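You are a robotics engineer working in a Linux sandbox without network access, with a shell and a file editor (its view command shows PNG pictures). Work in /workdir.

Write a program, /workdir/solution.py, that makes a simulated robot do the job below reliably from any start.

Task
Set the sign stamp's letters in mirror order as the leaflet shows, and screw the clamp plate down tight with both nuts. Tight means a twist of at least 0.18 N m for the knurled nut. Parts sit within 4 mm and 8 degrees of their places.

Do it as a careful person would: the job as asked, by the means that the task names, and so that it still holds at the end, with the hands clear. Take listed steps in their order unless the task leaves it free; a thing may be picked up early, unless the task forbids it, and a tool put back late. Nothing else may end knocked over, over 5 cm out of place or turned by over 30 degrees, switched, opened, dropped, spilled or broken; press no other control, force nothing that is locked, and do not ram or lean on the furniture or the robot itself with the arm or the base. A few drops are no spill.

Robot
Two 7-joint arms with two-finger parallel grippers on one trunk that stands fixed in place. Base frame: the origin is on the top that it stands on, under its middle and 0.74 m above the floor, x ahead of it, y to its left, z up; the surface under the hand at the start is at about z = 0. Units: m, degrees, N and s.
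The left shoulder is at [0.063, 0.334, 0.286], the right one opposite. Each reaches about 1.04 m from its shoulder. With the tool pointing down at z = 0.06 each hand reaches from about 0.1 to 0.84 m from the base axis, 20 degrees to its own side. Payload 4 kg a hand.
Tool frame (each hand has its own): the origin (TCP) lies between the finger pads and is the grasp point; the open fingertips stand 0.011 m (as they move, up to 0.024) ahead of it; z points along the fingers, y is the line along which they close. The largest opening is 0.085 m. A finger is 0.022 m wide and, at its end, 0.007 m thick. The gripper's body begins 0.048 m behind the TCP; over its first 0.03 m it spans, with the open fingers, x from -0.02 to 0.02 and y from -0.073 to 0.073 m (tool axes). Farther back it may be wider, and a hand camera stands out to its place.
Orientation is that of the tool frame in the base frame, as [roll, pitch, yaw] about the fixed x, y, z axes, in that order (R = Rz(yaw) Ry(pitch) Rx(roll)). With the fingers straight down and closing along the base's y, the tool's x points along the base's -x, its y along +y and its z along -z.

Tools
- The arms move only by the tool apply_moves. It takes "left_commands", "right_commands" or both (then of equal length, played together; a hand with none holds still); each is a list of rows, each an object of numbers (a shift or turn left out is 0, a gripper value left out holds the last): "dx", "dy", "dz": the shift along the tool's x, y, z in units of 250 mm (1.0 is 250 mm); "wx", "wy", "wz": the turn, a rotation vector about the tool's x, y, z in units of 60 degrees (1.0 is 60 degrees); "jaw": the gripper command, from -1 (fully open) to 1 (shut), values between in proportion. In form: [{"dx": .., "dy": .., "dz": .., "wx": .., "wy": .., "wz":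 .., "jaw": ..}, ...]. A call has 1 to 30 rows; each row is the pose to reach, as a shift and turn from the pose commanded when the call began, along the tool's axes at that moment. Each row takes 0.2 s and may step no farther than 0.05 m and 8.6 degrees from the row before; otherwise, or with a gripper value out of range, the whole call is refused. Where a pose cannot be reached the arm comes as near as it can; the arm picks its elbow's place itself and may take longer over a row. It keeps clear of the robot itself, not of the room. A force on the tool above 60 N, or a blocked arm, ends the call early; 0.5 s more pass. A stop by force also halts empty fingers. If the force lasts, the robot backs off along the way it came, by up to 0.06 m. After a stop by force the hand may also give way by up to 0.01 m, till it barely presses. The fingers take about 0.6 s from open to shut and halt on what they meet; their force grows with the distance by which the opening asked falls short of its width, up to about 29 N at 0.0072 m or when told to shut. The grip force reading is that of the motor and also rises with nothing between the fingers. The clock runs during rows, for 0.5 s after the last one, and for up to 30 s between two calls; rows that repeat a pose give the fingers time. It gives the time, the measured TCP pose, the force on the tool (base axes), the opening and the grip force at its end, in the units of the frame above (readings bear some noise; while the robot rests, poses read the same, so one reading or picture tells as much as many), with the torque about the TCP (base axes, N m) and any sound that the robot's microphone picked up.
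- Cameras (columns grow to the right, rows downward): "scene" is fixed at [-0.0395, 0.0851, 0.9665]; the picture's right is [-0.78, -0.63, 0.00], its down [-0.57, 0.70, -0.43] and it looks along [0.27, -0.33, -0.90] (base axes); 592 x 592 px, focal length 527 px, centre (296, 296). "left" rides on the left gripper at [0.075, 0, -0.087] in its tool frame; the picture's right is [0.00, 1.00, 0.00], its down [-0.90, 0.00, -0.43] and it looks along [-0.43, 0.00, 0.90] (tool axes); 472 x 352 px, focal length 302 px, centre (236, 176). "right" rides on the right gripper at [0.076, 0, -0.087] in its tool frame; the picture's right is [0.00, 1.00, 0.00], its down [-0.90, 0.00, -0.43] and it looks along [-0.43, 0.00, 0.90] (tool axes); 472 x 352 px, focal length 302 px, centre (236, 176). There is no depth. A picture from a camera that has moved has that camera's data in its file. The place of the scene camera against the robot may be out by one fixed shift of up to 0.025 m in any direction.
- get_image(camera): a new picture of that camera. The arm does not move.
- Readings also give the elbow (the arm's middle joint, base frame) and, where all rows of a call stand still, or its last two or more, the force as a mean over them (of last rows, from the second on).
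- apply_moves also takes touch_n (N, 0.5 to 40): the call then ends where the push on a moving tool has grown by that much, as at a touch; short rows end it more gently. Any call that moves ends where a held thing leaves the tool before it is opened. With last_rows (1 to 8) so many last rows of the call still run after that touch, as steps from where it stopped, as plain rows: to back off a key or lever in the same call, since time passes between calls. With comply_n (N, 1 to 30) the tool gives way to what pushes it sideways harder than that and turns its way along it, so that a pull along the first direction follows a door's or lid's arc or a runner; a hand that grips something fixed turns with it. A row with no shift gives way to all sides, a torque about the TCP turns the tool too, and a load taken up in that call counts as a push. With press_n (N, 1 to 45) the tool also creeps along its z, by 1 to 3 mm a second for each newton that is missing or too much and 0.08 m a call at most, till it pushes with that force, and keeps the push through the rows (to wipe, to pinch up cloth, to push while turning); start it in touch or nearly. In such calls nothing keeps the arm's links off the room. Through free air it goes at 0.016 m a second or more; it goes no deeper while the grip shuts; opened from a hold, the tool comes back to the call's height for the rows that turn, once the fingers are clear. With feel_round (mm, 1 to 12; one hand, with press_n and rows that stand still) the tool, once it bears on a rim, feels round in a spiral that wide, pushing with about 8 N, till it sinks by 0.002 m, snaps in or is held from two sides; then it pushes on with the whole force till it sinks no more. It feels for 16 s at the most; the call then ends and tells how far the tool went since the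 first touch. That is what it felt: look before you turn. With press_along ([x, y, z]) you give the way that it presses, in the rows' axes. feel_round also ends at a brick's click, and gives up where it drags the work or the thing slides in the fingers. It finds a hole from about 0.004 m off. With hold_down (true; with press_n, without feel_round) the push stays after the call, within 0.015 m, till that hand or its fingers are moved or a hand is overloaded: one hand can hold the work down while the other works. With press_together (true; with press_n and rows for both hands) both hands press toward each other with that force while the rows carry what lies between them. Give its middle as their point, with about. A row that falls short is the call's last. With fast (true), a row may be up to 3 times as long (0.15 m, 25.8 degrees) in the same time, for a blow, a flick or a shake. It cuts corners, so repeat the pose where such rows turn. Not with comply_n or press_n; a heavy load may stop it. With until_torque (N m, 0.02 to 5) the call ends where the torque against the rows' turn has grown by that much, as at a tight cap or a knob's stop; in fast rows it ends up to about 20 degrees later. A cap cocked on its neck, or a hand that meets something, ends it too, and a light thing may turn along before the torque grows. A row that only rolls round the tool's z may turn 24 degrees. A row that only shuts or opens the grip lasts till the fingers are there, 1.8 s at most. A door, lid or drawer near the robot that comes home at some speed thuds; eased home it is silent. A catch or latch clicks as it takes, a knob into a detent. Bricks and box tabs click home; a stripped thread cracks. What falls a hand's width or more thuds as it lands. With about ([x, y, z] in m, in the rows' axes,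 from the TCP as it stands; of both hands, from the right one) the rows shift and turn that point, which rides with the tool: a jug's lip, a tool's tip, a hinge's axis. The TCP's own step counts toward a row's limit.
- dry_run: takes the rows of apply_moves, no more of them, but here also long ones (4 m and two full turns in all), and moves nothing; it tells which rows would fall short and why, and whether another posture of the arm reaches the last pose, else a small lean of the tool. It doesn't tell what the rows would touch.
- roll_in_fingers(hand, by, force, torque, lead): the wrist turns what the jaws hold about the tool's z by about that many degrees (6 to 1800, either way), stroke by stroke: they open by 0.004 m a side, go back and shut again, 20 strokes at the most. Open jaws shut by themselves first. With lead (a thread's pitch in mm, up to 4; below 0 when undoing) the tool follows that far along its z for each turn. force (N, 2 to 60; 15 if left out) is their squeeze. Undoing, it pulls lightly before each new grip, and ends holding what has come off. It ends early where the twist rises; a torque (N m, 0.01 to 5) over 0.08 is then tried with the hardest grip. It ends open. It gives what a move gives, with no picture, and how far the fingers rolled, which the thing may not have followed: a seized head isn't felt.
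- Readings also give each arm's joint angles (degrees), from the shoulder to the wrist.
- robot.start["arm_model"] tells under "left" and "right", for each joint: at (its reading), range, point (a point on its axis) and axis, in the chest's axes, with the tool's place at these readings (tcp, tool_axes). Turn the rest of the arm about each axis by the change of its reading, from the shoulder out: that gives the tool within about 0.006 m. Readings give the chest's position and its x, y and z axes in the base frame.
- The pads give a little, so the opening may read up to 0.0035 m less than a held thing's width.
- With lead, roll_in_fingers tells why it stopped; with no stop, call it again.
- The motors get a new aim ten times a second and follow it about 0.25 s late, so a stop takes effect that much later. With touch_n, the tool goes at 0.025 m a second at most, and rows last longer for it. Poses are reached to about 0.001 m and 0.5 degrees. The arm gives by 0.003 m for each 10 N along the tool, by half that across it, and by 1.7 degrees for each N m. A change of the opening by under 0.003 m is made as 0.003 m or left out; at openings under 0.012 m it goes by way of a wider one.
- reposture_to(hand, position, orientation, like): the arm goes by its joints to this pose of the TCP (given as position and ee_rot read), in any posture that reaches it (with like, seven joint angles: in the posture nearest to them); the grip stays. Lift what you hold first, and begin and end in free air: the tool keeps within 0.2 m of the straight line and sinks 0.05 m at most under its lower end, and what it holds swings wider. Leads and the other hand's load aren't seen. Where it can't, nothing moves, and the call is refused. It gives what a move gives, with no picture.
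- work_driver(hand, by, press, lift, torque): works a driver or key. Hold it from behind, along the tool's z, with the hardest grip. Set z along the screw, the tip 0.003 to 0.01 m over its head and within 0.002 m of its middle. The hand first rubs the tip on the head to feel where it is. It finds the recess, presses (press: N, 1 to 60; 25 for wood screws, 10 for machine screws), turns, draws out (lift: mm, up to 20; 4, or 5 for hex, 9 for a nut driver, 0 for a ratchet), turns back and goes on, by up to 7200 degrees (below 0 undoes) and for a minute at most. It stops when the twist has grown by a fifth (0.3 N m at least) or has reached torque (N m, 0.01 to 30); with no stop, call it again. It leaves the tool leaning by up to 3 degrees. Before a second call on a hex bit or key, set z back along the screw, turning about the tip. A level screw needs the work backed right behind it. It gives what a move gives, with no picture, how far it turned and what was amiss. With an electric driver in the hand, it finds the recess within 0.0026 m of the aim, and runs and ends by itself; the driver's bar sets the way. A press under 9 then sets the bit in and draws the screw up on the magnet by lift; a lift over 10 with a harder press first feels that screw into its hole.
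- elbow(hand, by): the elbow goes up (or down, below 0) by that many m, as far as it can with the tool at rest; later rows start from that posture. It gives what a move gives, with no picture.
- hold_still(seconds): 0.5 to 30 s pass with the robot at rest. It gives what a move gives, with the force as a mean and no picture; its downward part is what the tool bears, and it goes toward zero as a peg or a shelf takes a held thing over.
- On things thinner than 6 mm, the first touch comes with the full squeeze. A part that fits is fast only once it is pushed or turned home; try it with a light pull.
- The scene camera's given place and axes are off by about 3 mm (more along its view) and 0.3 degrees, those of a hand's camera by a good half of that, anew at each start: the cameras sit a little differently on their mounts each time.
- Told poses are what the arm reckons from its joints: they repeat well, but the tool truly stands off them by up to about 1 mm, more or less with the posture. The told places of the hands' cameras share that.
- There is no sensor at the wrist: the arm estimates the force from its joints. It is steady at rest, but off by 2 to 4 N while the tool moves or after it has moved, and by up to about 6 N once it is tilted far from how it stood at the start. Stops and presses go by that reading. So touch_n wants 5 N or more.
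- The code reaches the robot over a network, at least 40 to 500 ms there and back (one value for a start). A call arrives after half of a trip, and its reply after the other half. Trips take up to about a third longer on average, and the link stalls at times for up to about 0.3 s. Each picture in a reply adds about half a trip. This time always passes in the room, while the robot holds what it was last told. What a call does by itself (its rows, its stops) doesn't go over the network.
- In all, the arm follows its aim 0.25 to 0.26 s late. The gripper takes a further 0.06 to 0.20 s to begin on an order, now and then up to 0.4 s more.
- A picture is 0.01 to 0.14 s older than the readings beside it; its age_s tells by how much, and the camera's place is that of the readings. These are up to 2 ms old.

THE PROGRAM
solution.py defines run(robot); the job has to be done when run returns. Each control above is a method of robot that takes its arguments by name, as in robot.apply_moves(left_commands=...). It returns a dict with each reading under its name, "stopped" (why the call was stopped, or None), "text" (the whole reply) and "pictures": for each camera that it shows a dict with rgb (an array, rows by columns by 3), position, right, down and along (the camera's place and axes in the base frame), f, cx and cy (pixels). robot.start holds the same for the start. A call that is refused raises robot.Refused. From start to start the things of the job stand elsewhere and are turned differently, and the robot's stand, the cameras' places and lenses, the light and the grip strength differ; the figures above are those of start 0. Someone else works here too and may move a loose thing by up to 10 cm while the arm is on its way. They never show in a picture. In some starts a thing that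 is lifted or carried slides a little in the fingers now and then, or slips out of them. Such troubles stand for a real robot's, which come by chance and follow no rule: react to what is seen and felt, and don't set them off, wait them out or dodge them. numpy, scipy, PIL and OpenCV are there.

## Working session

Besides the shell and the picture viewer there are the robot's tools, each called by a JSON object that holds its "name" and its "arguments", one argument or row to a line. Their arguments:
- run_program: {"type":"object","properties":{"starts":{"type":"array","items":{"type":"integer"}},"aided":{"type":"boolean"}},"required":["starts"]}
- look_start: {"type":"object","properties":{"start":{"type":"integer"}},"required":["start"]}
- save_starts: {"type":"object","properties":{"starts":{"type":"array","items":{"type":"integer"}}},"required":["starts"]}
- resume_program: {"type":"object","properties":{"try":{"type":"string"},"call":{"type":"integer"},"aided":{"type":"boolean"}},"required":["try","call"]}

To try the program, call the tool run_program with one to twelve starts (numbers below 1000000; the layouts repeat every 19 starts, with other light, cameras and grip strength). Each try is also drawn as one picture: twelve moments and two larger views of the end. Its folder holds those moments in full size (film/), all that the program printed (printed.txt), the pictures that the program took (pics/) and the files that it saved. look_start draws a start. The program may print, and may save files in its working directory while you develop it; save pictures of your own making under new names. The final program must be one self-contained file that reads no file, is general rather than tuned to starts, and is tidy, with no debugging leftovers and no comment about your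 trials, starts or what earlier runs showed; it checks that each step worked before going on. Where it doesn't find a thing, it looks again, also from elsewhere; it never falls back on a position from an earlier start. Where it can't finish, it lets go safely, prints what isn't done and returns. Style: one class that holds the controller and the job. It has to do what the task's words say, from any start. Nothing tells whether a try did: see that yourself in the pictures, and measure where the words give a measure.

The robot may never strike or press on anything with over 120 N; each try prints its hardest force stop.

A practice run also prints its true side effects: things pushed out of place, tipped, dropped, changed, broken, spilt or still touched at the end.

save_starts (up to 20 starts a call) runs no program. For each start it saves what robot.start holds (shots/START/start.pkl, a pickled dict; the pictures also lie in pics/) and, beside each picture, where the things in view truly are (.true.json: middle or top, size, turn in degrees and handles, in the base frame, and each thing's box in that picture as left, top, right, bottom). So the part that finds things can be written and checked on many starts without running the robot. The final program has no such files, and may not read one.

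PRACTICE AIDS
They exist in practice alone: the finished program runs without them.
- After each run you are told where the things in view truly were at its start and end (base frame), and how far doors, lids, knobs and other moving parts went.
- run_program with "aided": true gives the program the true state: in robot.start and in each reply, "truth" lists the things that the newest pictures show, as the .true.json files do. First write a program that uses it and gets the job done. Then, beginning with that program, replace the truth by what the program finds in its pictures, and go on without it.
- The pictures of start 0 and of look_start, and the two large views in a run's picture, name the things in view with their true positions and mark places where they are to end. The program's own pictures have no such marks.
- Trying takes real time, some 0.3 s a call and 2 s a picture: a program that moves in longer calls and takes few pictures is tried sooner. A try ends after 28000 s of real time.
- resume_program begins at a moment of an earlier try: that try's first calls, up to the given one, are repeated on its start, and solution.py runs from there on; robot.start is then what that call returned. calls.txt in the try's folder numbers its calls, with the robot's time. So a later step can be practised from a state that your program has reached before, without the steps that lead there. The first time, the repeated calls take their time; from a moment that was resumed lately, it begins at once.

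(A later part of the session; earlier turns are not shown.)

```bash
cd /workdir; ls; ls dev runs; cat runs/009_start0/printed.txt | cut -c1-900 | head -70
```

```text
dev
pics
runs
shots
solution.py
start0
dev:
a.png
b.png
ba.pkl
ba.py
ba2.py
base.py
geo.py
grid.py
layouts.json
m0.png
m1.png
m2.png
m3.png
mont.py
show.py
t1.py
t2.py
t3.py
t4.py

runs:
002_start1
003_start0
005_start0
006_start0
007_start0
008_start0
009_start0
 right t 189.9 p [0.313, -0.0198, 0.0554] err [-0.5  0.5 -0.1] [-0. -0. -0.] j [54.3, 34.2, 5.3, 114.6, -5.7, 31.5, -13.8] w 0.0372 0.1 F [0.0, 1.1, 1.2] [-0.01, 0.07, 0.24] None {}
rif right t 253.3 p [0.3139, -0.021, 0.0529] err [ 0.4 -0.7 -2.6] [  -0.7    0.9 -159.9] j [84.0, 42.7, 50.1, 116.7, -49.6, 43.7, -171.6] w 0.0372 0.0 F [0.0, 0.7, 0.5] [-0.21, -0.03, 0.01] None {'fingers rolled': 920.0, 'strokes': 6}
rif right t 331.8 p [0.314, -0.0217, 0.0517] err [ 0.5 -1.4 -3.8] [  0.9   0.  105.1] j [67.9, 35.9, 25.0, 116.2, -27.7, 32.8, -97.4] w 0.0364 0.1 F [0.1, 0.8, 1.2] [-0.15, 0.23, 0.23] the twist at the wrist rose to the torque asked for {'fingers rolled': 850.0, 'strokes': 7}
ht_joint angles: [67.9, 35.9, 25.0, 116.2, -27.7, 32.8, -97.4]
right_elbow: [0.159, -0.102, 0.6249]
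chest position: [-0.0001, -0.0001, 0.2858]
chest axes: [[1.0, 0.0, 0.0], [0.0, 1.0, 0.0], [0.0, 0.0, 1.0]]
fingers rolled: 850.0
strokes: 7
stopped: the twist at the wrist rose to the torque asked for
roll -60 right t 333.3 p [0.3141, -0.0219, 0.0518] err [ 0.1 -0.2  0.1] [-0.1 -0.1 -0.6] j [51.7, 34.4, 2.3, 115.5, -3.3, 29.6, -60.1] w 0.0364 0.0 F [0.7, 1.5, 0.3] [-0.18, 0.11, 0.23] None {}
roll 10 right t 334.1 p [0.3136, -0.0214, 0.0519] err [-0.4  0.3  0.2] [ 0.  -0.  -0.2] j [54.0, 34.3, 5.3, 115.6, -6.6, 29.6, -67.5] w 0.0364 0.0 F [0.3, 1.4, 0.4] [-0.37, 0.26, 0.12] None {}
jaw 0.0000 right t 335.3 p [0.3139, -0.0213, 0.0517] err [-0.1  0.4  0. ] [ 0.   0.  -0.1] j [54.0, 34.3, 5.3, 115.6, -6.6, 29.6, -67.6] w 0.0248 28.6 F [0.5, 1.8, 0.4] [-0.29, 0.26, -0.02] None {}
roll 1 right t 336.1 p [0.3138, -0.0213, 0.0517] err [-0.2  0.4  0. ] [ 0.  -0.1 -0.4] j [54.2, 34.3, 5.5, 115.6, -6.9, 29.6, -68.1] w 0.0244 28.4 F [-0.1, 1.2, 1.2] [-0.33, 0.22, 0.06] None {}
roll 1 right t 336.9 p [0.3136, -0.0211, 0.0517] err [-0.4  0.6  0. ] [ 0.  -0.1 -0. ] j [54.4, 34.3, 5.9, 115.6, -7.3, 29.7, -69.1] w 0.0244 28.5 F [-0.1, 1.3, 0.5] [-0.24, 0.25, 0.07] None {}
roll 1 right t 337.8 p [0.3137, -0.0212, 0.0517] err [-0.3  0.5  0. ] [ 0.  -0.2 -0.4] j [54.4, 34.3, 6.0, 115.6, -7.5, 29.7, -69.4] w 0.0244 29.0 F [-1.5, 2.9, 0.4] [-0.29, 0.16, 0.13] None {}
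roll 1 right t 338.6 p [0.3138, -0.0213, 0.0517] err [-0.2  0.4  0. ] [ 0.  -0.1 -0.4] j [54.6, 34.3, 6.2, 115.6, -7.8, 29.7, -70.0] w 0.0239 28.7 F [-0.3, 2.0, 0.5] [-0.36, 0.13, 0.15] None {}
roll 1 right t 339.4 p [0.3139, -0.0213, 0.0517] err [-0.1  0.4  0. ] [ 0.  -0.1 -0.6] j [54.8, 34.4, 6.5, 115.6, -8.1, 29.7, -70.6] w 0.0239 28.9 F [0.2, 1.5, 0.8] [-0.36, 0.16, 0.26] None {}
roll 1 right t 340.2 p [0.314, -0.0213, 0.0517] err [0.  0.4 0. ] [ 0.  -0.1 -0.6] j [55.0, 34.4, 6.8, 115.6, -8.4, 29.8, -71.4] w 0.0239 28.8 F [0.3, 1.3, 1.0] [-0.36, 0.14, 0.34] None {}
roll 1 right t 341.0 p [0.3139, -0.0213, 0.0517] err [-0.1  0.4  0. ] [-0.1 -0.1 -0.8] j [55.2, 34.4, 7.1, 115.6, -8.6, 29.9, -72.0] w 0.0239 28.9 F [0.0, 1.0, 1.2] [-0.38, 0.06, 0.4] None {}
roll 1 right t 341.8 p [0.3138, -0.0212, 0.0517] err [-0.2  0.5  0. ] [-0.1 -0.  -1. ] j [55.5, 34.4, 7.3, 115.6, -8.8, 29.9, -72.7] w 0.0244 28.8 F [0.0, 0.9, 0.9] [-0.37, 0.07, 0.51] None {}
roll 1 right t 342.6 p [0.3137, -0.0211, 0.0517] err [-0.3  0.6  0. ] [-0.1  0.  -1.1] j [55.8, 34.4, 7.7, 115.5, -9.1, 30.0, -73.3] w 0.0244 28.9 F [-0.2, 0.9, 1.7] [-0.43, 0.15, 0.58] None {}
roll 1 right t 343.4 p [0.3138, -0.0212, 0.0517] err [-0.2  0.5  0. ] [-0.1 -0.1 -1.1] j [55.8, 34.4, 7.8, 115.5, -9.4, 30.0, -73.9] w 0.0244 28.8 F [-0.8, 2.3, 0.5] [-0.43, 0.04, 0.56] None {}
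roll 1 right t 344.2 p [0.3138, -0.0212, 0.0517] err [-0.2  0.5  0. ] [-0.2 -0.1 -1.1] j [56.1, 34.4, 8.2, 115.5, -9.7, 30.0, -74.7] w 0.0248 29.2 F [-0.8, 1.7, 0.8] [-0.4, 0.01, 0.57] None {}
roll 1 right t 345.1 p [0.3138, -0.0212, 0.0517] err [-0.2  0.5  0. ] [-0.2  0.1 -1.2] j [56.3, 34.4, 8.5, 115.5, -10.0, 30.1, -75.4] w 0.0248 28.3 F [-0.7, 1.4, 0.6] [-0.25, -0.06, 0.52] None {}
roll 1 right t 345.9 p [0.3138, -0.0212, 0.0517] err [-0.2  0.5  0. ] [-0.2 -0.  -1. ] j [56.5, 34.5, 8.8, 115.5, -10.3, 30.1, -76.2] w 0.0248 28.8 F [-0.6, 1.2, 0.6] [-0.27, -0.04, 0.47] None {}
roll 1 right t 346.7 p [0.3137, -0.0211, 0.0517] err [-0.3  0.6  0. ] [-0.2 -0.  -1. ] j [56.8, 34.5, 9.0, 115.5, -10.6, 30.1, -76.9] w 0.0252 28.7 F [-0.8, 1.6, 0.8] [-0.32, -0.04, 0.46] None {}
roll 1 right t 347.5 p [0.3139, -0.0213, 0.0517] err [-0.1  0.4  0. ] [-0.2 -0.1 -1. ] j [56.8, 34.5, 9.2, 115.6, -11.0, 30.2, -77.4] w 0.0252 28.5 F [-2.1, 3.1, 0.7] [-0.23, -0.03, 0.42] None {}
roll 1 right t 348.4 p [0.314, -0.0214, 0.0517] err [0.  0.3 0. ] [-0.2 -0.1 -1. ] j [56.9, 34.5, 9.5, 115.6, -11.3, 30.2, -78.1] w 0.0252 28.9 F [-0.1, 1.4, 1.6] [-0.35, 0.1, 0.45] None {}
roll 8 right t 349.2 p [0.3139, -0.0213, 0.0516] err [-0.1  0.4 -0.1] [-0.   0.  -0.7] j [58.7, 34.6, 11.9, 115.7, -13.8, 30.3, -84.1] w 0.026 28.5 F [-0.3, 1.4, 0.9] [-0.11, 0.08, 0.28] None {}
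roll 8 right t 350.0 p [0.3138, -0.0212, 0.0516] err [-0.2  0.5 -0.1] [ 0.   0.  -0.4] j [60.4, 34.7, 14.2, 115.9, -16.4, 30.6, -90.0] w 0.026 28.9 F [-0.1, 1.9, 1.1] [-0.25, 0.14, 0.23] None {}
roll 8 right t 350.8 p [0.314, -0.0214, 0.0517] err [0.  0.3 0. ] [ 0.1  0.  -0. ] j [62.0, 34.8, 16.5, 116.0, -18.9, 30.8, -95.9] w 0.0252 29.0 F [-0.7, 2.3, 0.6] [-0.26, 0.14, 0.05] None {}
roll 8 right t 351.6 p [0.314, -0.0216, 0.0517] err [0.  0.1 0. ] [ 0.1 -0.   0.1] j [63.6, 35.0, 18.8, 116.1, -21.3, 31.2, -101.7] w 0.0244 28.3 F [0.0, 1.9, 1.1] [-0.3, 0.23, -0.12] None {}
jaw 0.0360 right t 352.7 p [0.314, -0.0217, 0.0516] err [ 0.   0.  -0.1] [ 0.1 -0.  -0.4] j [63.5, 35.0, 18.6, 116.1, -21.2, 31.2, -101.3] w 0.0364 0.0 F [0.3, 1.7, 1.0] [-0.34, 0.23, 0.02] None {}
 right t 353.7 p [0.3138, -0.0208, 0.1017] err [-0.2  0.9 -0. ] [ 0.2 -0.  -0.4] j [66.6, 29.0, 22.4, 113.9, -17.4, 39.4, -104.7] w 0.0364 0.0 F [0.9, 1.0, 0.3] [-0.25, 0.08, 0.1] None {}
```

```bash
cd /workdir; cat solution.py; echo ------; cat dev/geo.py; echo -----; cat dev/ba.py
```

```text
import numpy as np, pickle, time, os, cv2
from scipy.spatial.transform import Rotation as Rot
np.set_printoptions(precision=4,suppress=True,linewidth=200)
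def pose(p=(0,0,0),R=np.eye(3)):
    T=np.eye(4);T[:3,:3]=R;T[:3,3]=p;return T
def rot(ax,d): return Rot.from_euler(ax,d,degrees=True).as_matrix()
def down(yaw,tilt=0): return rot('z',yaw)@np.diag([-1.,1,-1])@rot('y',tilt)
CAM=np.array([0.075,0,-0.087]); AL=np.array([-0.431,0,0.902])
BASE={'left':np.array([0.06,0.33]),'right':np.array([0.06,-0.33])}
SG={'left':1,'right':-1}
inv=np.linalg.inv
def wrap(a): return (a+180)%360-180
class X:
    def __init__(s,robot):
        s.r=robot; s.st=robot.start; s.aim={h:s.pose(h) for h in BASE}; s.pics=[]
    def pose(s,h): return pose(s.st[h+'_position'],rot('xyz',s.st[h+'_ee_rot']))
    def az(s,h,T):
        w=T[:3,3]-0.3095*T[:3,2]; d=w[:2]-BASE[h]; return np.degrees(np.arctan2(d[1],d[0]))
    def yaw(s,T): return np.degrees(np.arctan2(-T[0,1],T[1,1]))
    def repo(s,h,T):
        az=s.az(h,T); j7=SG[h]*wrap(180+az-s.yaw(T))
        s.st=s.r.reposture_to(hand=h,position=T[:3,3].tolist(),orientation=Rot.from_matrix(T[:3,:3]).as_euler('xyz',degrees=True).tolist(),like=[-SG[h]*az,15,0,100,0,65,j7]); s.aim[h]=T.copy(); s.rep(h,'repo')
    def rep(s,h,tag=''):
        E=inv(s.aim[h])@s.pose(h)
        print(tag,h,'t',s.st['t'],'p',s.st[h+'_position'],'err',((s.pose(h)-s.aim[h])[:3,3]*1e3).round(1),np.degrees(Rot.from_matrix(E[:3,:3]).as_rotvec()).round(1),'j',s.st[h+'_joint angles'],'w',s.st[h+'_gripper_width'],s.st[h+'_finger_force'],'F',s.st[h+'_force'],s.st[h+'_moment'],s.st['stopped'],{k:v for k,v in s.st.items() if not(k.startswith(('left_','right_','chest')) or k in('t','text','truth','pictures','stopped','arm_model') or 'allow' in k)})
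    def rows(s,base,Ts,jaw=None):
        out=[]
        for T in Ts:
            D=inv(base)@T; v=np.r_[D[:3,3]/.25,np.degrees(Rot.from_matrix(D[:3,:3]).as_rotvec())/60]
            r=dict(zip(('dx','dy','dz','wx','wy','wz'),map(float,v)))
            if jaw is not None: r['jaw']=jaw
            out.append(r)
        return out
    def play(s,h,Ts,jaw=None,tag='',**o):
        for i in range(0,len(Ts),30):
            c=Ts[i:i+30]; s.st=s.r.apply_moves(**{h+'_commands':s.rows(s.aim[h],c,jaw)},**o); s.aim[h]=c[-1].copy()
            if s.st['stopped']:
                s.rep(h,tag); s.aim[h]=s.pose(h); return False
        s.rep(h,tag); return True
    def path(s,h,A,B,step=0.04):
        dy=wrap(s.yaw(B)-s.yaw(A)); daz=wrap(s.az(h,B)-s.az(h,A)); j=SG[h]*s.st[h+'_joint angles'][6]
        dy=min((dy,dy-360,dy+360),key=lambda d:abs(j+daz-d))
        rv=Rot.from_matrix(A[:3,:3].T@rot('z',-dy)@B[:3,:3]).as_rotvec()
        n=int(max(np.linalg.norm(B[:3,3]-A[:3,3])/step,(abs(dy)+np.degrees(np.linalg.norm(rv)))/8))+1
        return [pose(A[:3,3]+(B[:3,3]-A[:3,3])*u,rot('z',dy*u)@A[:3,:3]@Rot.from_rotvec(rv*u).as_matrix()) for u in np.arange(1,n+1)/n]
    def go(s,h,B,step=0.04,**o): return s.play(h,s.path(h,s.aim[h],B,step),**o)
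    def jaw(s,h,w,n=1): s.play(h,[s.aim[h]]*n,jaw=float(np.clip(1-2*w/0.085,-1,1)),tag='jaw %.4f'%w)
    def pic(s,h,tag=''):
        r=s.r.get_image(camera=h); p=dict(r['pictures'][h]); p.update(tag=tag,hand=h,truth=r.get('truth'),state={k:v for k,v in s.st.items() if k not in('pictures','truth')},aim=s.aim.get(h)); s.pics.append(p); return p
    def look(s,h,pt,dist,yaw,tilt=0,tag=''):
        R=down(yaw,tilt); s.go(h,pose(np.array(pt)-R@AL*dist-R@CAM,R),tag=tag); return s.pic(h,tag)
    def save(s): pickle.dump(s.pics,open('views.pkl','wb'))
def run(robot):
    x=X(robot)
    try: main(x)
    finally: x.save()
def sh(x=0,y=0,z=0): return pose((x,y,z))
def main(x):
    h='right'
    def roll(a,dz=0,step=20,**o):
        n=int(np.ceil(abs(a)/step)); A=x.aim[h]
        return x.play(h,[A@pose((0,0,dz*u),rot('z',a*u)) for u in np.arange(1,n+1)/n],tag='roll %d'%a,**o)
    x.go(h,pose((.3135,-.0203,.0555),down(x.yaw(x.aim[h]))))
    for k in range(5):
        x.st=x.r.roll_in_fingers(hand=h,by=1440,lead=1.0,torque=0.25,force=15); x.rep(h,'rif'); x.pic(h,'rolled')
        if x.st['stopped'] or len([k for k in x.st if not k.startswith(('left','right','chest'))])>7: break
    print(x.st['text'][-300:])
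    x.aim[h]=x.pose(h)
    roll(-60); roll(10); x.jaw(h,0.0)
    for k in range(16): roll(1.)
    for k in range(4): roll(8.)
    x.jaw(h,0.036)
    x.go(h,sh(z=.05)@x.aim[h]); x.pic(h,'after')
------
import numpy as np, cv2, pickle, json
def cam_of(p):
    R=np.array([p['right'],p['down'],p['along']],float).T
    U,_,Vt=np.linalg.svd(R); return np.array(p['position'],float),U@Vt
def project(p,X):
    c,R=cam_of(p); q=(np.asarray(X,float)-c)@R
    return np.stack([p['cx']+p['f']*q[...,0]/q[...,2],p['cy']+p['f']*q[...,1]/q[...,2]],-1)
def back(p,uv,z):
    c,R=cam_of(p); uv=np.asarray(uv,float)
    d=np.stack([(uv[...,0]-p['cx'])/p['f'],(uv[...,1]-p['cy'])/p['f'],np.ones(uv.shape[:-1])],-1)@R.T
    return c+d*((z-c[2])/d[...,2])[...,None]
def rectify(p,ctr,yaw,z,w,h,res):
    a=np.radians(yaw); ex=np.array([np.cos(a),np.sin(a),0]); ey=np.array([-np.sin(a),np.cos(a),0])
    u=(np.arange(int(round(w/res)))+.5)*res-w/2; v=h/2-(np.arange(int(round(h/res)))+.5)*res
    X=np.array([ctr[0],ctr[1],z])+u[None,:,None]*ex+v[:,None,None]*ey
    uv=(project(p,X)-.5).astype(np.float32)
    return cv2.remap(p['rgb'],uv[...,0],uv[...,1],cv2.INTER_CUBIC)
def tri(ps,uvs):
    A=np.zeros((3,3));b=np.zeros(3)
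    for p,uv in zip(ps,uvs):
        c,R=cam_of(p); d=R@np.array([(uv[0]-p['cx'])/p['f'],(uv[1]-p['cy'])/p['f'],1]); d/=np.linalg.norm(d)
        M=np.eye(3)-np.outer(d,d);A+=M;b+=M@c
    return np.linalg.solve(A,b)
-----
import sys; sys.path.insert(0,'dev')
from geo import *
from scipy.spatial.transform import Rotation as Rot
from scipy.optimize import least_squares
np.set_printoptions(precision=4,suppress=True,linewidth=200)
def se3(v):
    T=np.eye(4);T[:3,:3]=Rot.from_rotvec(v[3:]).as_matrix();T[:3,3]=v[:3];return T
def camT(p):
    c,R=cam_of(p);T=np.eye(4);T[:3,:3]=R;T[:3,3]=c;return T
def proj(T,X,f=301.7):
    q=(X-T[:3,3])@T[:3,:3]; return np.stack([236+f*q[...,0]/q[...,2],176+f*q[...,1]/q[...,2]],-1)
def edges(img,uv,n,reach,sign=0):
    s=np.arange(-reach-1,reach+1.01,.5); t=np.stack([-n[:,1],n[:,0]],1)
    prof=0
    for k in(-1,0,1):
        P=(uv[:,None]+s[None,:,None]*n[:,None]+k*t[:,None]-.5).astype(np.float32)
        prof=prof+cv2.remap(img,P[...,0],P[...,1],cv2.INTER_CUBIC,borderMode=cv2.BORDER_REPLICATE)/3
    g=prof[:,2:]-prof[:,:-2]; s=s[1:-1]
    g=np.linalg.norm(g,axis=2)/1.7 if g.ndim==3 else np.maximum(g*sign,0)
    pk=(g[:,1:-1]>=g[:,:-2])&(g[:,1:-1]>g[:,2:])
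    sc=np.where(pk,g[:,1:-1]*np.exp(-.5*(s[1:-1]/reach)**2),0); i=sc.argmax(1)+1; r=np.arange(len(uv))
    a,b,c=g[r,i-1],g[r,i],g[r,i+1]; off=s[i]+.25*(a-c)/np.minimum(a-2*b+c,-1e-6)
    return off,np.where(sc.max(1)>0,b,0)
def seg(a,b,n):
    u=(np.arange(n)+1)/(n+1); a=np.array(a,float);b=np.array(b,float); return a+u[:,None]*(b-a),np.tile((b-a)/np.linalg.norm(b-a),(n,1))
def rect(cx,cy,w,h,z,nw,nh):
    c=[(cx-w/2,cy-h/2,z),(cx+w/2,cy-h/2,z),(cx+w/2,cy+h/2,z),(cx-w/2,cy+h/2,z)]
    return [seg(c[k],c[(k+1)%4],(nw,nh)[k%2]) for k in range(4)]
def circ(cx,cy,r,z,n):
    a=np.arange(n)*2*np.pi/n; return [(np.c_[cx+r*np.cos(a),cy+r*np.sin(a),np.full(n,z)],np.c_[-np.sin(a),np.cos(a),0*a])]
def place(P,x,y,yaw): 
    R=Rot.from_euler('z',yaw).as_matrix(); return P@R.T+[x,y,0]
if __name__=='__main__':
  V=pickle.load(open('runs/005_start0/views.pkl','rb'))[9:27]
  D=dict(bx=.31,by=-.12,byaw=np.radians(-92),L=.244,W=.09,H=.018,pl=.124,pw=.031,py=.021,py2=-.021,px=0,pz=.012,sx=.1,sx2=-.1,sr=.003,sz=.037,
       cx=.428,cy=-.125,cyaw=np.radians(-93),CL=.232,CW=.082,CH=.02,wl=.126,ww=.024,wy=.021,wy2=-.021,hx=.1,hr=.0037,f=301.7)
  K=list(D)
  def model(d):
    G=[]
    def add(parts,kind,o):
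        for P,t in parts: G.append((place(P,*o),place(t,0,0,o[2]),kind))
    o=(d['bx'],d['by'],d['byaw'])
    add(rect(0,0,d['L'],d['W'],d['H'],30,12),'top',o)
    for y in(d['py'],d['py2']):
        add(rect(d['px'],y,d['pl'],d['pw'],d['H'],16,5),'far',o); add(rect(d['px'],y,d['pl'],d['pw'],d['pz'],16,5),'farfloor',o)
    add(rect(0,0,d['L'],d['W'],0,30,12),'near',o)
    add(circ(d['sx'],0,d['sr'],d['sz'],12)+circ(d['sx2'],0,d['sr'],d['sz'],12),'stud',o)
    o=(d['cx'],d['cy'],d['cyaw'])
    add(rect(0,0,d['CL'],d['CW'],d['CH'],30,12),'farouter',o)
    add(rect(0,0,d['CL'],d['CW'],d['CH']-.006,30,12),'near',o)
    for y in(d['wy'],d['wy2']): add(rect(0,y,d['wl'],d['ww'],d['CH'],16,5),'wnear',o); add(rect(0,y,d['wl'],d['ww'],d['CH']-.006,16,5),'wfar',o)
    add(circ(d['hx'],0,d['hr'],d['CH'],12)+circ(-d['hx'],0,d['hr'],d['CH'],12),'hole',o)
    return np.vstack([g[0] for g in G]),np.vstack([g[1] for g in G]),np.concatenate([[g[2]]*len(g[0]) for g in G])
  x=np.r_[[D[k] for k in K],np.zeros(6+6*len(V))]; nk=len(K); x[nk+1]=.002
  cams=lambda x:[camT(v)@se3(x[nk:nk+6])@se3(x[nk+6+6*i:nk+12+6*i]) for i,v in enumerate(V)]
  fm=cv2.dilate((pickle.load(open('runs/005_start0/views.pkl','rb'))[0]['rgb'][...,1]<100).astype(np.uint8),np.ones((9,9)));fm[:205]=0;fm[:,140:330]=0
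  for reach in(5,3,3,2,2,2,1.5,1.5):
    d=dict(zip(K,x));P,t,kind=model(d);obs=[]
    for v,T in zip(V,cams(x)):
        uv=proj(T,P,d['f']);e=proj(T,P+t*1e-4,d['f'])-uv;e/=np.linalg.norm(e,axis=1)[:,None];n=np.c_[-e[:,1],e[:,0]]
        out=np.c_[t[:,1],-t[:,0],0*t[:,0]]; ray=T[:3,3]-P; facing=(out*ray).sum(1)/ray[:,2]
        ok=(uv[:,0]>5)&(uv[:,0]<467)&(uv[:,1]>5)&(uv[:,1]<347)
        ok&=~fm[np.clip(uv[:,1].astype(int),0,351),np.clip(uv[:,0].astype(int),0,471)].astype(bool)
        ok&=np.where(np.isin(kind,['far','farfloor']),facing<-.35,True)&np.where(kind=='near',facing>.2,True)&np.where(kind=='farouter',facing<0,True)&np.where(kind=='wnear',facing>0,True)&np.where(kind=='wfar',facing<0,True)&np.where(kind=='top',abs(facing)>.1,True)
        off,g=edges(v['rgb'].astype(np.float32),uv,n,reach); ok&=g>8
        obs.append((ok,uv+off[:,None]*n,n))
    def res(x,raw=False):
        d=dict(zip(K,x));P=model(d)[0]
        r=[((proj(T,P[ok],d['f'])-m[ok])*n[ok]).sum(1) for (ok,m,n),T in zip(obs,cams(x))]
        if raw: return r
        return np.r_[np.concatenate(r),x[nk:nk+6]/np.r_[[.002]*3,[.003]*3]*.3,x[nk+6:]/np.tile(np.r_[[.0004]*3,[.001]*3],len(V))*.3,(d['f']-301.7)*300]
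    x=least_squares(res,x,loss='cauchy',f_scale=.4,x_scale='jac',max_nfev=10).x
    r=np.concatenate(res(x,True)); kk=np.concatenate([kind[o[0]] for o in obs]); print(reach,np.median(abs(r)),{k:(int((kk==k).sum()),round(float(np.median(r[kk==k])),2),round(float(np.median(abs(r[kk==k]))),2)) for k in map(str,set(kk))})
  print({k:round(float(v)*(57.296 if 'yaw' in k else 1 if k=='f' else 1e3),2) for k,v in zip(K,x)}); print('mount',x[nk:nk+3]*1e3,np.degrees(x[nk+3:nk+6])); print((x[nk+6:].reshape(-1,6)*[1e3,1e3,1e3,57,57,57]).std(0))
  pickle.dump((x[nk:nk+6],dict(zip(K,x))),open('dev/ba.pkl','wb'))
  ims=[]
  for i in (0,3,7,11):
    im=cv2.resize(V[i]['rgb'],None,fx=2,fy=2,interpolation=cv2.INTER_CUBIC); uv=proj(cams(x)[i],model(dict(zip(K,x)))[0])
    for u in uv[obs[i][0]]: cv2.circle(im,(int((u[0]*2-.5)*16),int((u[1]*2-.5)*16)),14,(255,0,0),-1,cv2.LINE_AA,4)
    ims.append(im)
  cv2.imwrite('dev/a.png',np.vstack([np.hstack(ims[:2]),np.hstack(ims[2:])])[...,::-1])
```

```bash
cd /workdir; cat dev/ba2.py; echo ----; cat dev/show.py; echo ----; cat runs/009_start0/calls.txt | tail -40 | cut -c1-250; python -c "
import pickle
s=pickle.load(open('shots/0/start.pkl','rb'))
print(s.keys()); print(s['text']); print(s['arm_model'])
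"
```

```text
import sys; sys.path.insert(0,'dev')
from ba import *
V=pickle.load(open('runs/005_start0/views.pkl','rb'))[27:35]
mount,_=pickle.load(open('dev/ba.pkl','rb'))
D=dict(x1=.339,y1=-.358,a1=np.radians(-96),x2=.357,y2=-.298,a2=np.radians(45),w=.02,d=.022,h=.0355,fd=.030,fh=.006,z0=0.0005)
K=list(D);nk=len(K)
def box_edges(w,d,z0,z1):
    E=[]
    c=[(-w/2,-d/2),(w/2,-d/2),(w/2,d/2),(-w/2,d/2)]
    for k in range(4):
        a,b=c[k],c[(k+1)%4]
        E+=[seg((*a,z1),(*b,z1),8),seg((*a,z0),(*b,z0),8),seg((*a,z0),(*a,z1),8 if d<.026 else 2)]
    return E
def model(d):
    E=box_edges(d['w'],d['d'],d['fh'],d['h'])+box_edges(d['w'],d['fd'],d['z0'],d['fh'])
    P=np.vstack([e[0] for e in E]);t=np.vstack([e[1] for e in E])
    return P,t
def visible(P,c,d):
    ok=np.ones(len(P),bool)
    for lo,hi in (((-d['w']/2,-d['d']/2,0),(d['w']/2,d['d']/2,d['h'])),((-d['w']/2,-d['fd']/2,d['z0']),(d['w']/2,d['fd']/2,d['fh'])),((-.008,-.009,0.03),(.008,.009,.0375))):
        lo=np.array(lo)+1e-5;hi=np.array(hi)-1e-5;r=c-P
        a=(lo-P)/r;b=(hi-P)/r; ok&=~(np.maximum(np.minimum(a,b).max(1),0)<np.maximum(a,b).min(1))
    return ok&~((abs(abs(P[:,0])-d['w']/2)<1e-6)&(abs(P[:,2]-d['fh'])<1e-6)&(abs(P[:,1])<d['d']/2))
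x=np.r_[[D[k] for k in K],np.zeros(3*len(V))]
cams=lambda x:[camT(v)@se3(mount)@se3(np.r_[x[nk+3*i:nk+3+3*i],0,0,0]) for i,v in enumerate(V)]
for reach in(3,3,2,2,1.5,1.5):
    d=dict(zip(K,x));P0,t0=model(d);obs=[]
    for i,(v,T) in enumerate(zip(V,cams(x))):
      for s in '12':
        o=(d['x'+s],d['y'+s],d['a'+s]);P=place(P0,*o);t=place(t0,0,0,o[2])
        uv=proj(T,P);e=proj(T,P+t*1e-4)-uv;e/=np.linalg.norm(e,axis=1)[:,None];n=np.c_[-e[:,1],e[:,0]]
        ok=visible(P0,place(T[:3,3]-[o[0],o[1],0],0,0,-o[2]),d)
        off,g=edges(v['rgb'].astype(np.float32),uv,n,reach); ok&=g>6
        obs.append((i,s,ok,uv+off[:,None]*n,n))
    def res(x):
        d=dict(zip(K,x));P=model(d)[0];C=cams(x)
        return np.concatenate([((proj(C[i],place(P[ok],d['x'+s],d['y'+s],d['a'+s]))-m[ok])*n[ok]).sum(1) for i,s,ok,m,n in obs]+[x[nk:]/.0004*.3])
    x=least_squares(res,x,loss='cauchy',f_scale=.4,x_scale='jac',max_nfev=10).x
print(np.median(abs(res(x))),{k:round(float(v)*(57.296 if k[0]=='a' else 1e3),2) for k,v in zip(K,x)})
d=dict(zip(K,x));ims=[]
for i,s,ok,m,n in obs:
    uv=proj(cams(x)[i],place(model(d)[0],d['x'+s],d['y'+s],d['a'+s]));c=uv.mean(0).astype(int)-45
    im=cv2.resize(V[i]['rgb'][c[1]:c[1]+90,c[0]:c[0]+90],None,fx=4,fy=4,interpolation=cv2.INTER_CUBIC)
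    for u in uv[ok]-c: cv2.circle(im,(int((u[0]*4-.5)*16),int((u[1]*4-.5)*16)),14,(0,0,255),-1,cv2.LINE_AA,4)
    ims.append(im)
cv2.imwrite('dev/a.png',np.vstack([np.hstack(ims[k:k+4]) for k in(0,4,12)])[...,::-1])
----
import sys,pickle,cv2,numpy as np
def show(V,idx,cols=3,scale=1.3,out='dev/a.png'):
    ims=[]
    for i in idx:
        im=V[i]['rgb'][...,::-1]; im=cv2.resize(im,(int(472*scale),int(352*scale)),interpolation=cv2.INTER_CUBIC)
        cv2.putText(im,f"{i} {V[i].get('tag','')}",(4,14),0,.5,(255,255,0),1); ims.append(im)
    while len(ims)%cols: ims.append(np.zeros_like(ims[0]))
    cv2.imwrite(out,np.vstack([np.hstack(ims[i:i+cols]) for i in range(0,len(ims),cols)]))
if __name__=='__main__':
    V=pickle.load(open(sys.argv[1]+'/views.pkl','rb'))
    if len(sys.argv)==2: print([(i,v.get('tag')) for i,v in enumerate(V)])
    else: show(V,eval(sys.argv[2]),int(sys.argv[3]),float(sys.argv[4]))
----
163 176.4 s apply_moves
164 177.2 s apply_moves
165 178.0 s apply_moves
166 178.8 s apply_moves
167 179.6 s apply_moves
168 180.4 s apply_moves
169 181.6 s apply_moves
170 188.9 s roll_in_fingers
171 189.0 s get_image
172 189.9 s apply_moves
173 253.3 s roll_in_fingers
174 253.4 s get_image
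175 331.8 s roll_in_fingers
176 331.9 s get_image
177 333.3 s apply_moves
178 334.1 s apply_moves
179 335.3 s apply_moves
180 336.1 s apply_moves
181 336.9 s apply_moves
182 337.8 s apply_moves
183 338.6 s apply_moves
184 339.4 s apply_moves
185 340.2 s apply_moves
186 341.0 s apply_moves
187 341.8 s apply_moves
188 342.6 s apply_moves
189 343.4 s apply_moves
190 344.2 s apply_moves
191 345.1 s apply_moves
192 345.9 s apply_moves
193 346.7 s apply_moves
194 347.5 s apply_moves
195 348.4 s apply_moves
196 349.2 s apply_moves
197 350.0 s apply_moves
198 350.8 s apply_moves
199 351.6 s apply_moves
200 352.7 s apply_moves
201 353.7 s apply_moves
202 353.8 s get_image
dict_keys(['stopped', 'text', 't', 'left_position', 'left_ee_rot', 'left_force', 'left_moment', 'left_gripper_width', 'left_finger_force', 'left_joint angles', 'left_elbow', 'right_position', 'right_ee_rot', 'right_force', 'right_moment', 'right_gripper_width', 'right_finger_force', 'right_joint angles', 'right_elbow', 'chest position', 'chest axes', 'pictures', 'arm_model'])
t: 0.0
left_position: [0.5412, -0.0406, 0.2987]
left_ee_rot: [180.0, 0.0, -180.0]
left_force: [0.0, 0.0, 0.0]
left_moment: [0.0, 0.0, 0.0]
left_gripper_width: 0.0853
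left_finger_force: 0.0
left_joint angles: [38.7, 44.3, 3.4, 41.8, -2.4, 94.0, 143.7]
left_elbow: [0.2931, 0.1512, 0.587]
right_position: [0.4094, -0.4751, 0.341]
right_ee_rot: [180.0, 0.0, 180.0]
right_force: [0.0, 0.0, 0.0]
right_moment: [0.0, 0.0, 0.0]
right_gripper_width: 0.0853
right_finger_force: 0.0
right_joint angles: [18.3, 11.4, 51.0, 91.3, -9.0, 81.6, -146.6]
right_elbow: [0.1461, -0.31, 0.6971]
chest position: [-0.0001, -0.0001, 0.2858]
chest axes: [[1.0, 0.0, 0.0], [0.0, 1.0, 0.0], [0.0, 0.0, 1.0]]
{'left': {'at': [38.66, 44.27, 3.45, 41.83, -2.43, 93.99, 143.68], 'range': [[-175.0, 175.0], [-126.0, 126.0], [-175.0, 175.0], [2.0, 145.0], [-175.0, 175.0], [-117.0, 117.0], [-175.0, 175.0]], 'point': [[0.06, 0.33, -0.1283], [0.0634, 0.3342, 0.0], [0.182, 0.2474, 0.1507], [0.2929, 0.1506, 0.3011], [0.4566, 0.0221, 0.3152], [0.5416, -0.0406, 0.3225], [0.5414, -0.0408, 0.155]], 'axis': [[0.0, 0.0, -1.0], [0.6247, 0.7809, 0.0], [0.5451, -0.4361, 0.7161], [0.59, 0.8063, 0.042], [0.8034, -0.5914, 0.0689], [0.5928, 0.8053, -0.0003], [-0.0006, 0.0001, -1.0]], 'slides': [False, False, False, False, False, False, False], 'tcp': [0.5413, -0.0407, 0.013], 'tool_axes': [[-1.0, 0.0007, 0.0006], [0.0007, 1.0, 0.0001], [-0.0006, 0.0001, -1.0]]}, 'right': {'at': [18.34, 11.42, 51.03, 91.26, -9.01, 81.59, -146.57], 'range': [[-175.0, 175.0], [-126.0, 126.0], [-175.0, 175.0], [2.0, 145.0], [-175.0, 175.0], [-117.0, 117.0], [-175.0, 175.0]], 'point': [[0.06, -0.33, -0.1283], [0.0617, -0.3351, 0.0], [0.1032, -0.328, 0.2063], [0.1461, -0.3096, 0.4115], [0.3215, -0.4179, 0.3801], [0.409, -0.4756, 0.3646], [0.4093, -0.4753, 0.1971]], 'axis': [[0.0, 0.0, 1.0], [-0.3146, 0.9492, 0.0], [-0.1879, -0.0623, -0.9802], [0.5256, 0.8367, -0.1539], [-0.8254, 0.5453, 0.1461], [0.5514, 0.8343, 0.0011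], [-0.0008, -0.0008, 1.0]], 'slides': [False, False, False, False, False, False, False], 'tcp': [0.4094, -0.4752, 0.0551], 'tool_axes': [[-1.0, 0.0005, -0.0008], [0.0005, 1.0, 0.0008], [0.0008, 0.0008, -1.0]]}}
```

View /workdir/start0/pics/000_scene.png

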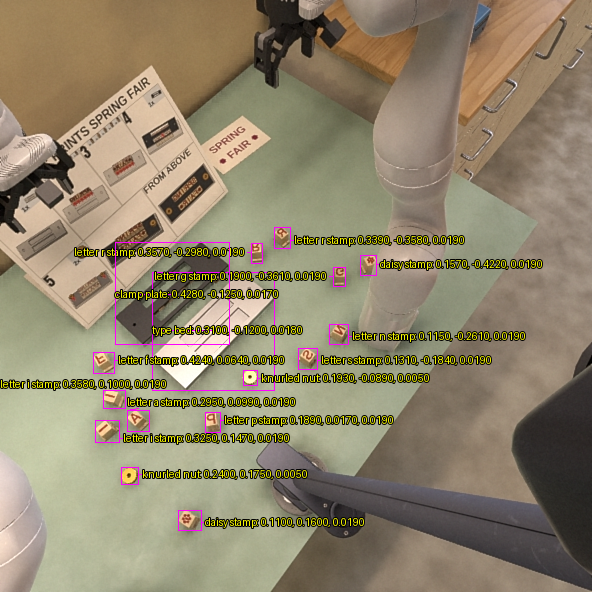

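```bash
cd /workdir; python -c "
import json
L=json.load(open('dev/layouts.json'))
print(type(L), (list(L.items())[0] if isinstance(L,dict) else L[0]))
"; python dev/show.py runs/005_start0; python dev/show.py runs/006_start0; python dev/show.py runs/006_start0 "range(12)" 3 1.0
```

```text
<class 'dict'> ('0', [{'name': 'type bed', 'centre': [0.31, -0.12, 0.018], 'size': [0.244, 0.09, 0.037], 'yaw': -92.0, 'tilt': 0, 'foot_top_z': [0.0, 0.037], 'box': [152, 272, 274, 390]}, {'name': 'letter s stamp', 'centre': [0.131, -0.184, 0.019], 'size': [0.02, 0.03, 0.037], 'yaw': -87.0, 'tilt': 0, 'foot_top_z': [0.0, 0.037], 'box': [298, 348, 317, 369]}, {'name': 'letter p stamp', 'centre': [0.189, 0.017, 0.019], 'size': [0.02, 0.03, 0.037], 'yaw': -130.0, 'tilt': 0, 'foot_top_z': [0.0, 0.037], 'box': [205, 412, 220, 432]}, {'name': 'letter r stamp', 'centre': [0.357, -0.298, 0.019], 'size': [0.02, 0.03, 0.037], 'yaw': 45.0, 'tilt': 0, 'foot_top_z': [0.0, 0.037], 'box': [251, 243, 262, 263]}, {'name': 'letter i stamp', 'centre': [0.325, 0.147, 0.019], 'size': [0.02, 0.03, 0.037], 'yaw': -6.0, 'tilt': 0, 'foot_top_z': [0.0, 0.037], 'box': [95, 420, 119, 442]}, {'name': 'letter n stamp', 'centre': [0.115, -0.261, 0.019], 'size': [0.02, 0.03, 0.037], 'yaw': -82.0, 'tilt': 0, 'foot_top_z': [0.0, 0.037], 'box': [329, 324, 348, 344]}, {'name': 'letter g stamp', 'centre': [0.19, -0.361, 0.019], 'size': [0.02, 0.03, 0.037], 'yaw': 41.0, 'tilt': 0, 'foot_top_z': [0.0, 0.037], 'box': [333, 267, 345, 286]}, {'name': 'daisy stamp', 'centre': [0.11, 0.16, 0.019], 'size': [0.02, 0.03, 0.037], 'yaw': 100.0, 'tilt': 0, 'foot_top_z': [0.0, 0.037], 'box': [178, 510, 201, 530]}, {'name': 'letter f stamp', 'centre': [0.424, 0.064, 0.019], 'size': [0.02, 0.03, 0.037], 'yaw': 73.0, 'tilt': 0, 'foot_top_z':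 [0.0, 0.037], 'box': [93, 352, 114, 373]}, {'name': 'letter a stamp', 'centre': [0.295, 0.099, 0.019], 'size': [0.02, 0.03, 0.037], 'yaw': -92.0, 'tilt': 0, 'foot_top_z': [0.0, 0.037], 'box': [127, 410, 149, 431]}, {'name': 'letter i stamp', 'centre': [0.358, 0.1, 0.019], 'size': [0.02, 0.03, 0.037], 'yaw': -65.0, 'tilt': 0, 'foot_top_z': [0.0, 0.037], 'box': [103, 390, 125, 408]}, {'name': 'letter r stamp', 'centre': [0.339, -0.358, 0.019], 'size': [0.02, 0.03, 0.037], 'yaw': -96.0, 'tilt': 0, 'foot_top_z': [0.0, 0.037], 'box': [274, 227, 290, 248]}, {'name': 'daisy stamp', 'centre': [0.157, -0.422, 0.019], 'size': [0.02, 0.03, 0.037], 'yaw': -29.0, 'tilt': 0, 'foot_top_z': [0.0, 0.037], 'box': [360, 255, 376, 275]}, {'name': 'clamp plate', 'centre': [0.428, -0.125, 0.017], 'size': [0.232, 0.082, 0.006], 'yaw': -93.0, 'tilt': 0, 'foot_top_z': [0.014, 0.02], 'box': [115, 242, 229, 344]}, {'name': 'knurled nut', 'centre': [0.24, 0.175, 0.005], 'size': [0.026, 0.026, 0.01], 'yaw': 59.0, 'tilt': 0, 'foot_top_z': [0.0, 0.01], 'box': [121, 467, 138, 484]}, {'name': 'knurled nut', 'centre': [0.193, -0.089, 0.005], 'size': [0.026, 0.026, 0.01], 'yaw': 153.0, 'tilt': 0, 'foot_top_z': [0.0, 0.01], 'box': [243, 370, 257, 385]}, {'name': 'plate rest', 'centre': [0.428, -0.125, 0.007], 'size': [0.168, 0.09, 0.014], 'yaw': -93.0, 'tilt': 0, 'foot_top_z': [0.0, 0.014], 'box': [363, 286, 438, 347]}])
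[(0, 'fing'), (1, 'fing'), (2, 'fing'), (3, 'fing'), (4, 'fing'), (5, 'fing'), (6, 'fing'), (7, 'fing'), (8, 'fing'), (9, 'bed'), (10, 'bed'), (11, 'bed'), (12, 'bed'), (13, 'bed'), (14, 'bed'), (15, 'bed'), (16, 'bed'), (17, 'bed'), (18, 'bed'), (19, 'bed'), (20, 'plate'), (21, 'plate'), (22, 'plate'), (23, 'plate'), (24, 'plate'), (25, 'plate'), (26, 'plate'), (27, 'R'), (28, 'R'), (29, 'R'), (30, 'R'), (31, 'R'), (32, 'R'), (33, 'R'), (34, 'R'), (35, 'nut'), (36, 'nut'), (37, 'nut'), (38, 'nut'), (39, 'mast'), (40, 'mast'), (41, 'mast'), (42, 'mast'), (43, 'hand'), (44, 'hand'), (45, 'hand'), (46, 'hand'), (47, 'hand'), (48, 'scene')]
[(0, 'above'), (1, 'at'), (2, 'shut'), (3, 'held'), (4, 'over'), (5, 'hover'), (6, 'in'), (7, 'felt'), (8, 'felt'), (9, 'felt'), (10, 'felt'), (11, 'felt'), (12, 'released'), (13, 'placed'), (14, 'above'), (15, 'at'), (16, 'shut'), (17, 'held'), (18, 'over'), (19, 'hover'), (20, 'in'), (21, 'felt'), (22, 'released'), (23, 'placed'), (24, 'plate above'), (25, 'plate near'), (26, 'plate at'), (27, 'plate shut'), (28, 'plate held'), (29, 'plate over'), (30, 'plate hover'), (31, 'plate hover'), (32, 'plate set'), (33, 'plate placed'), (34, 'nut')]
```

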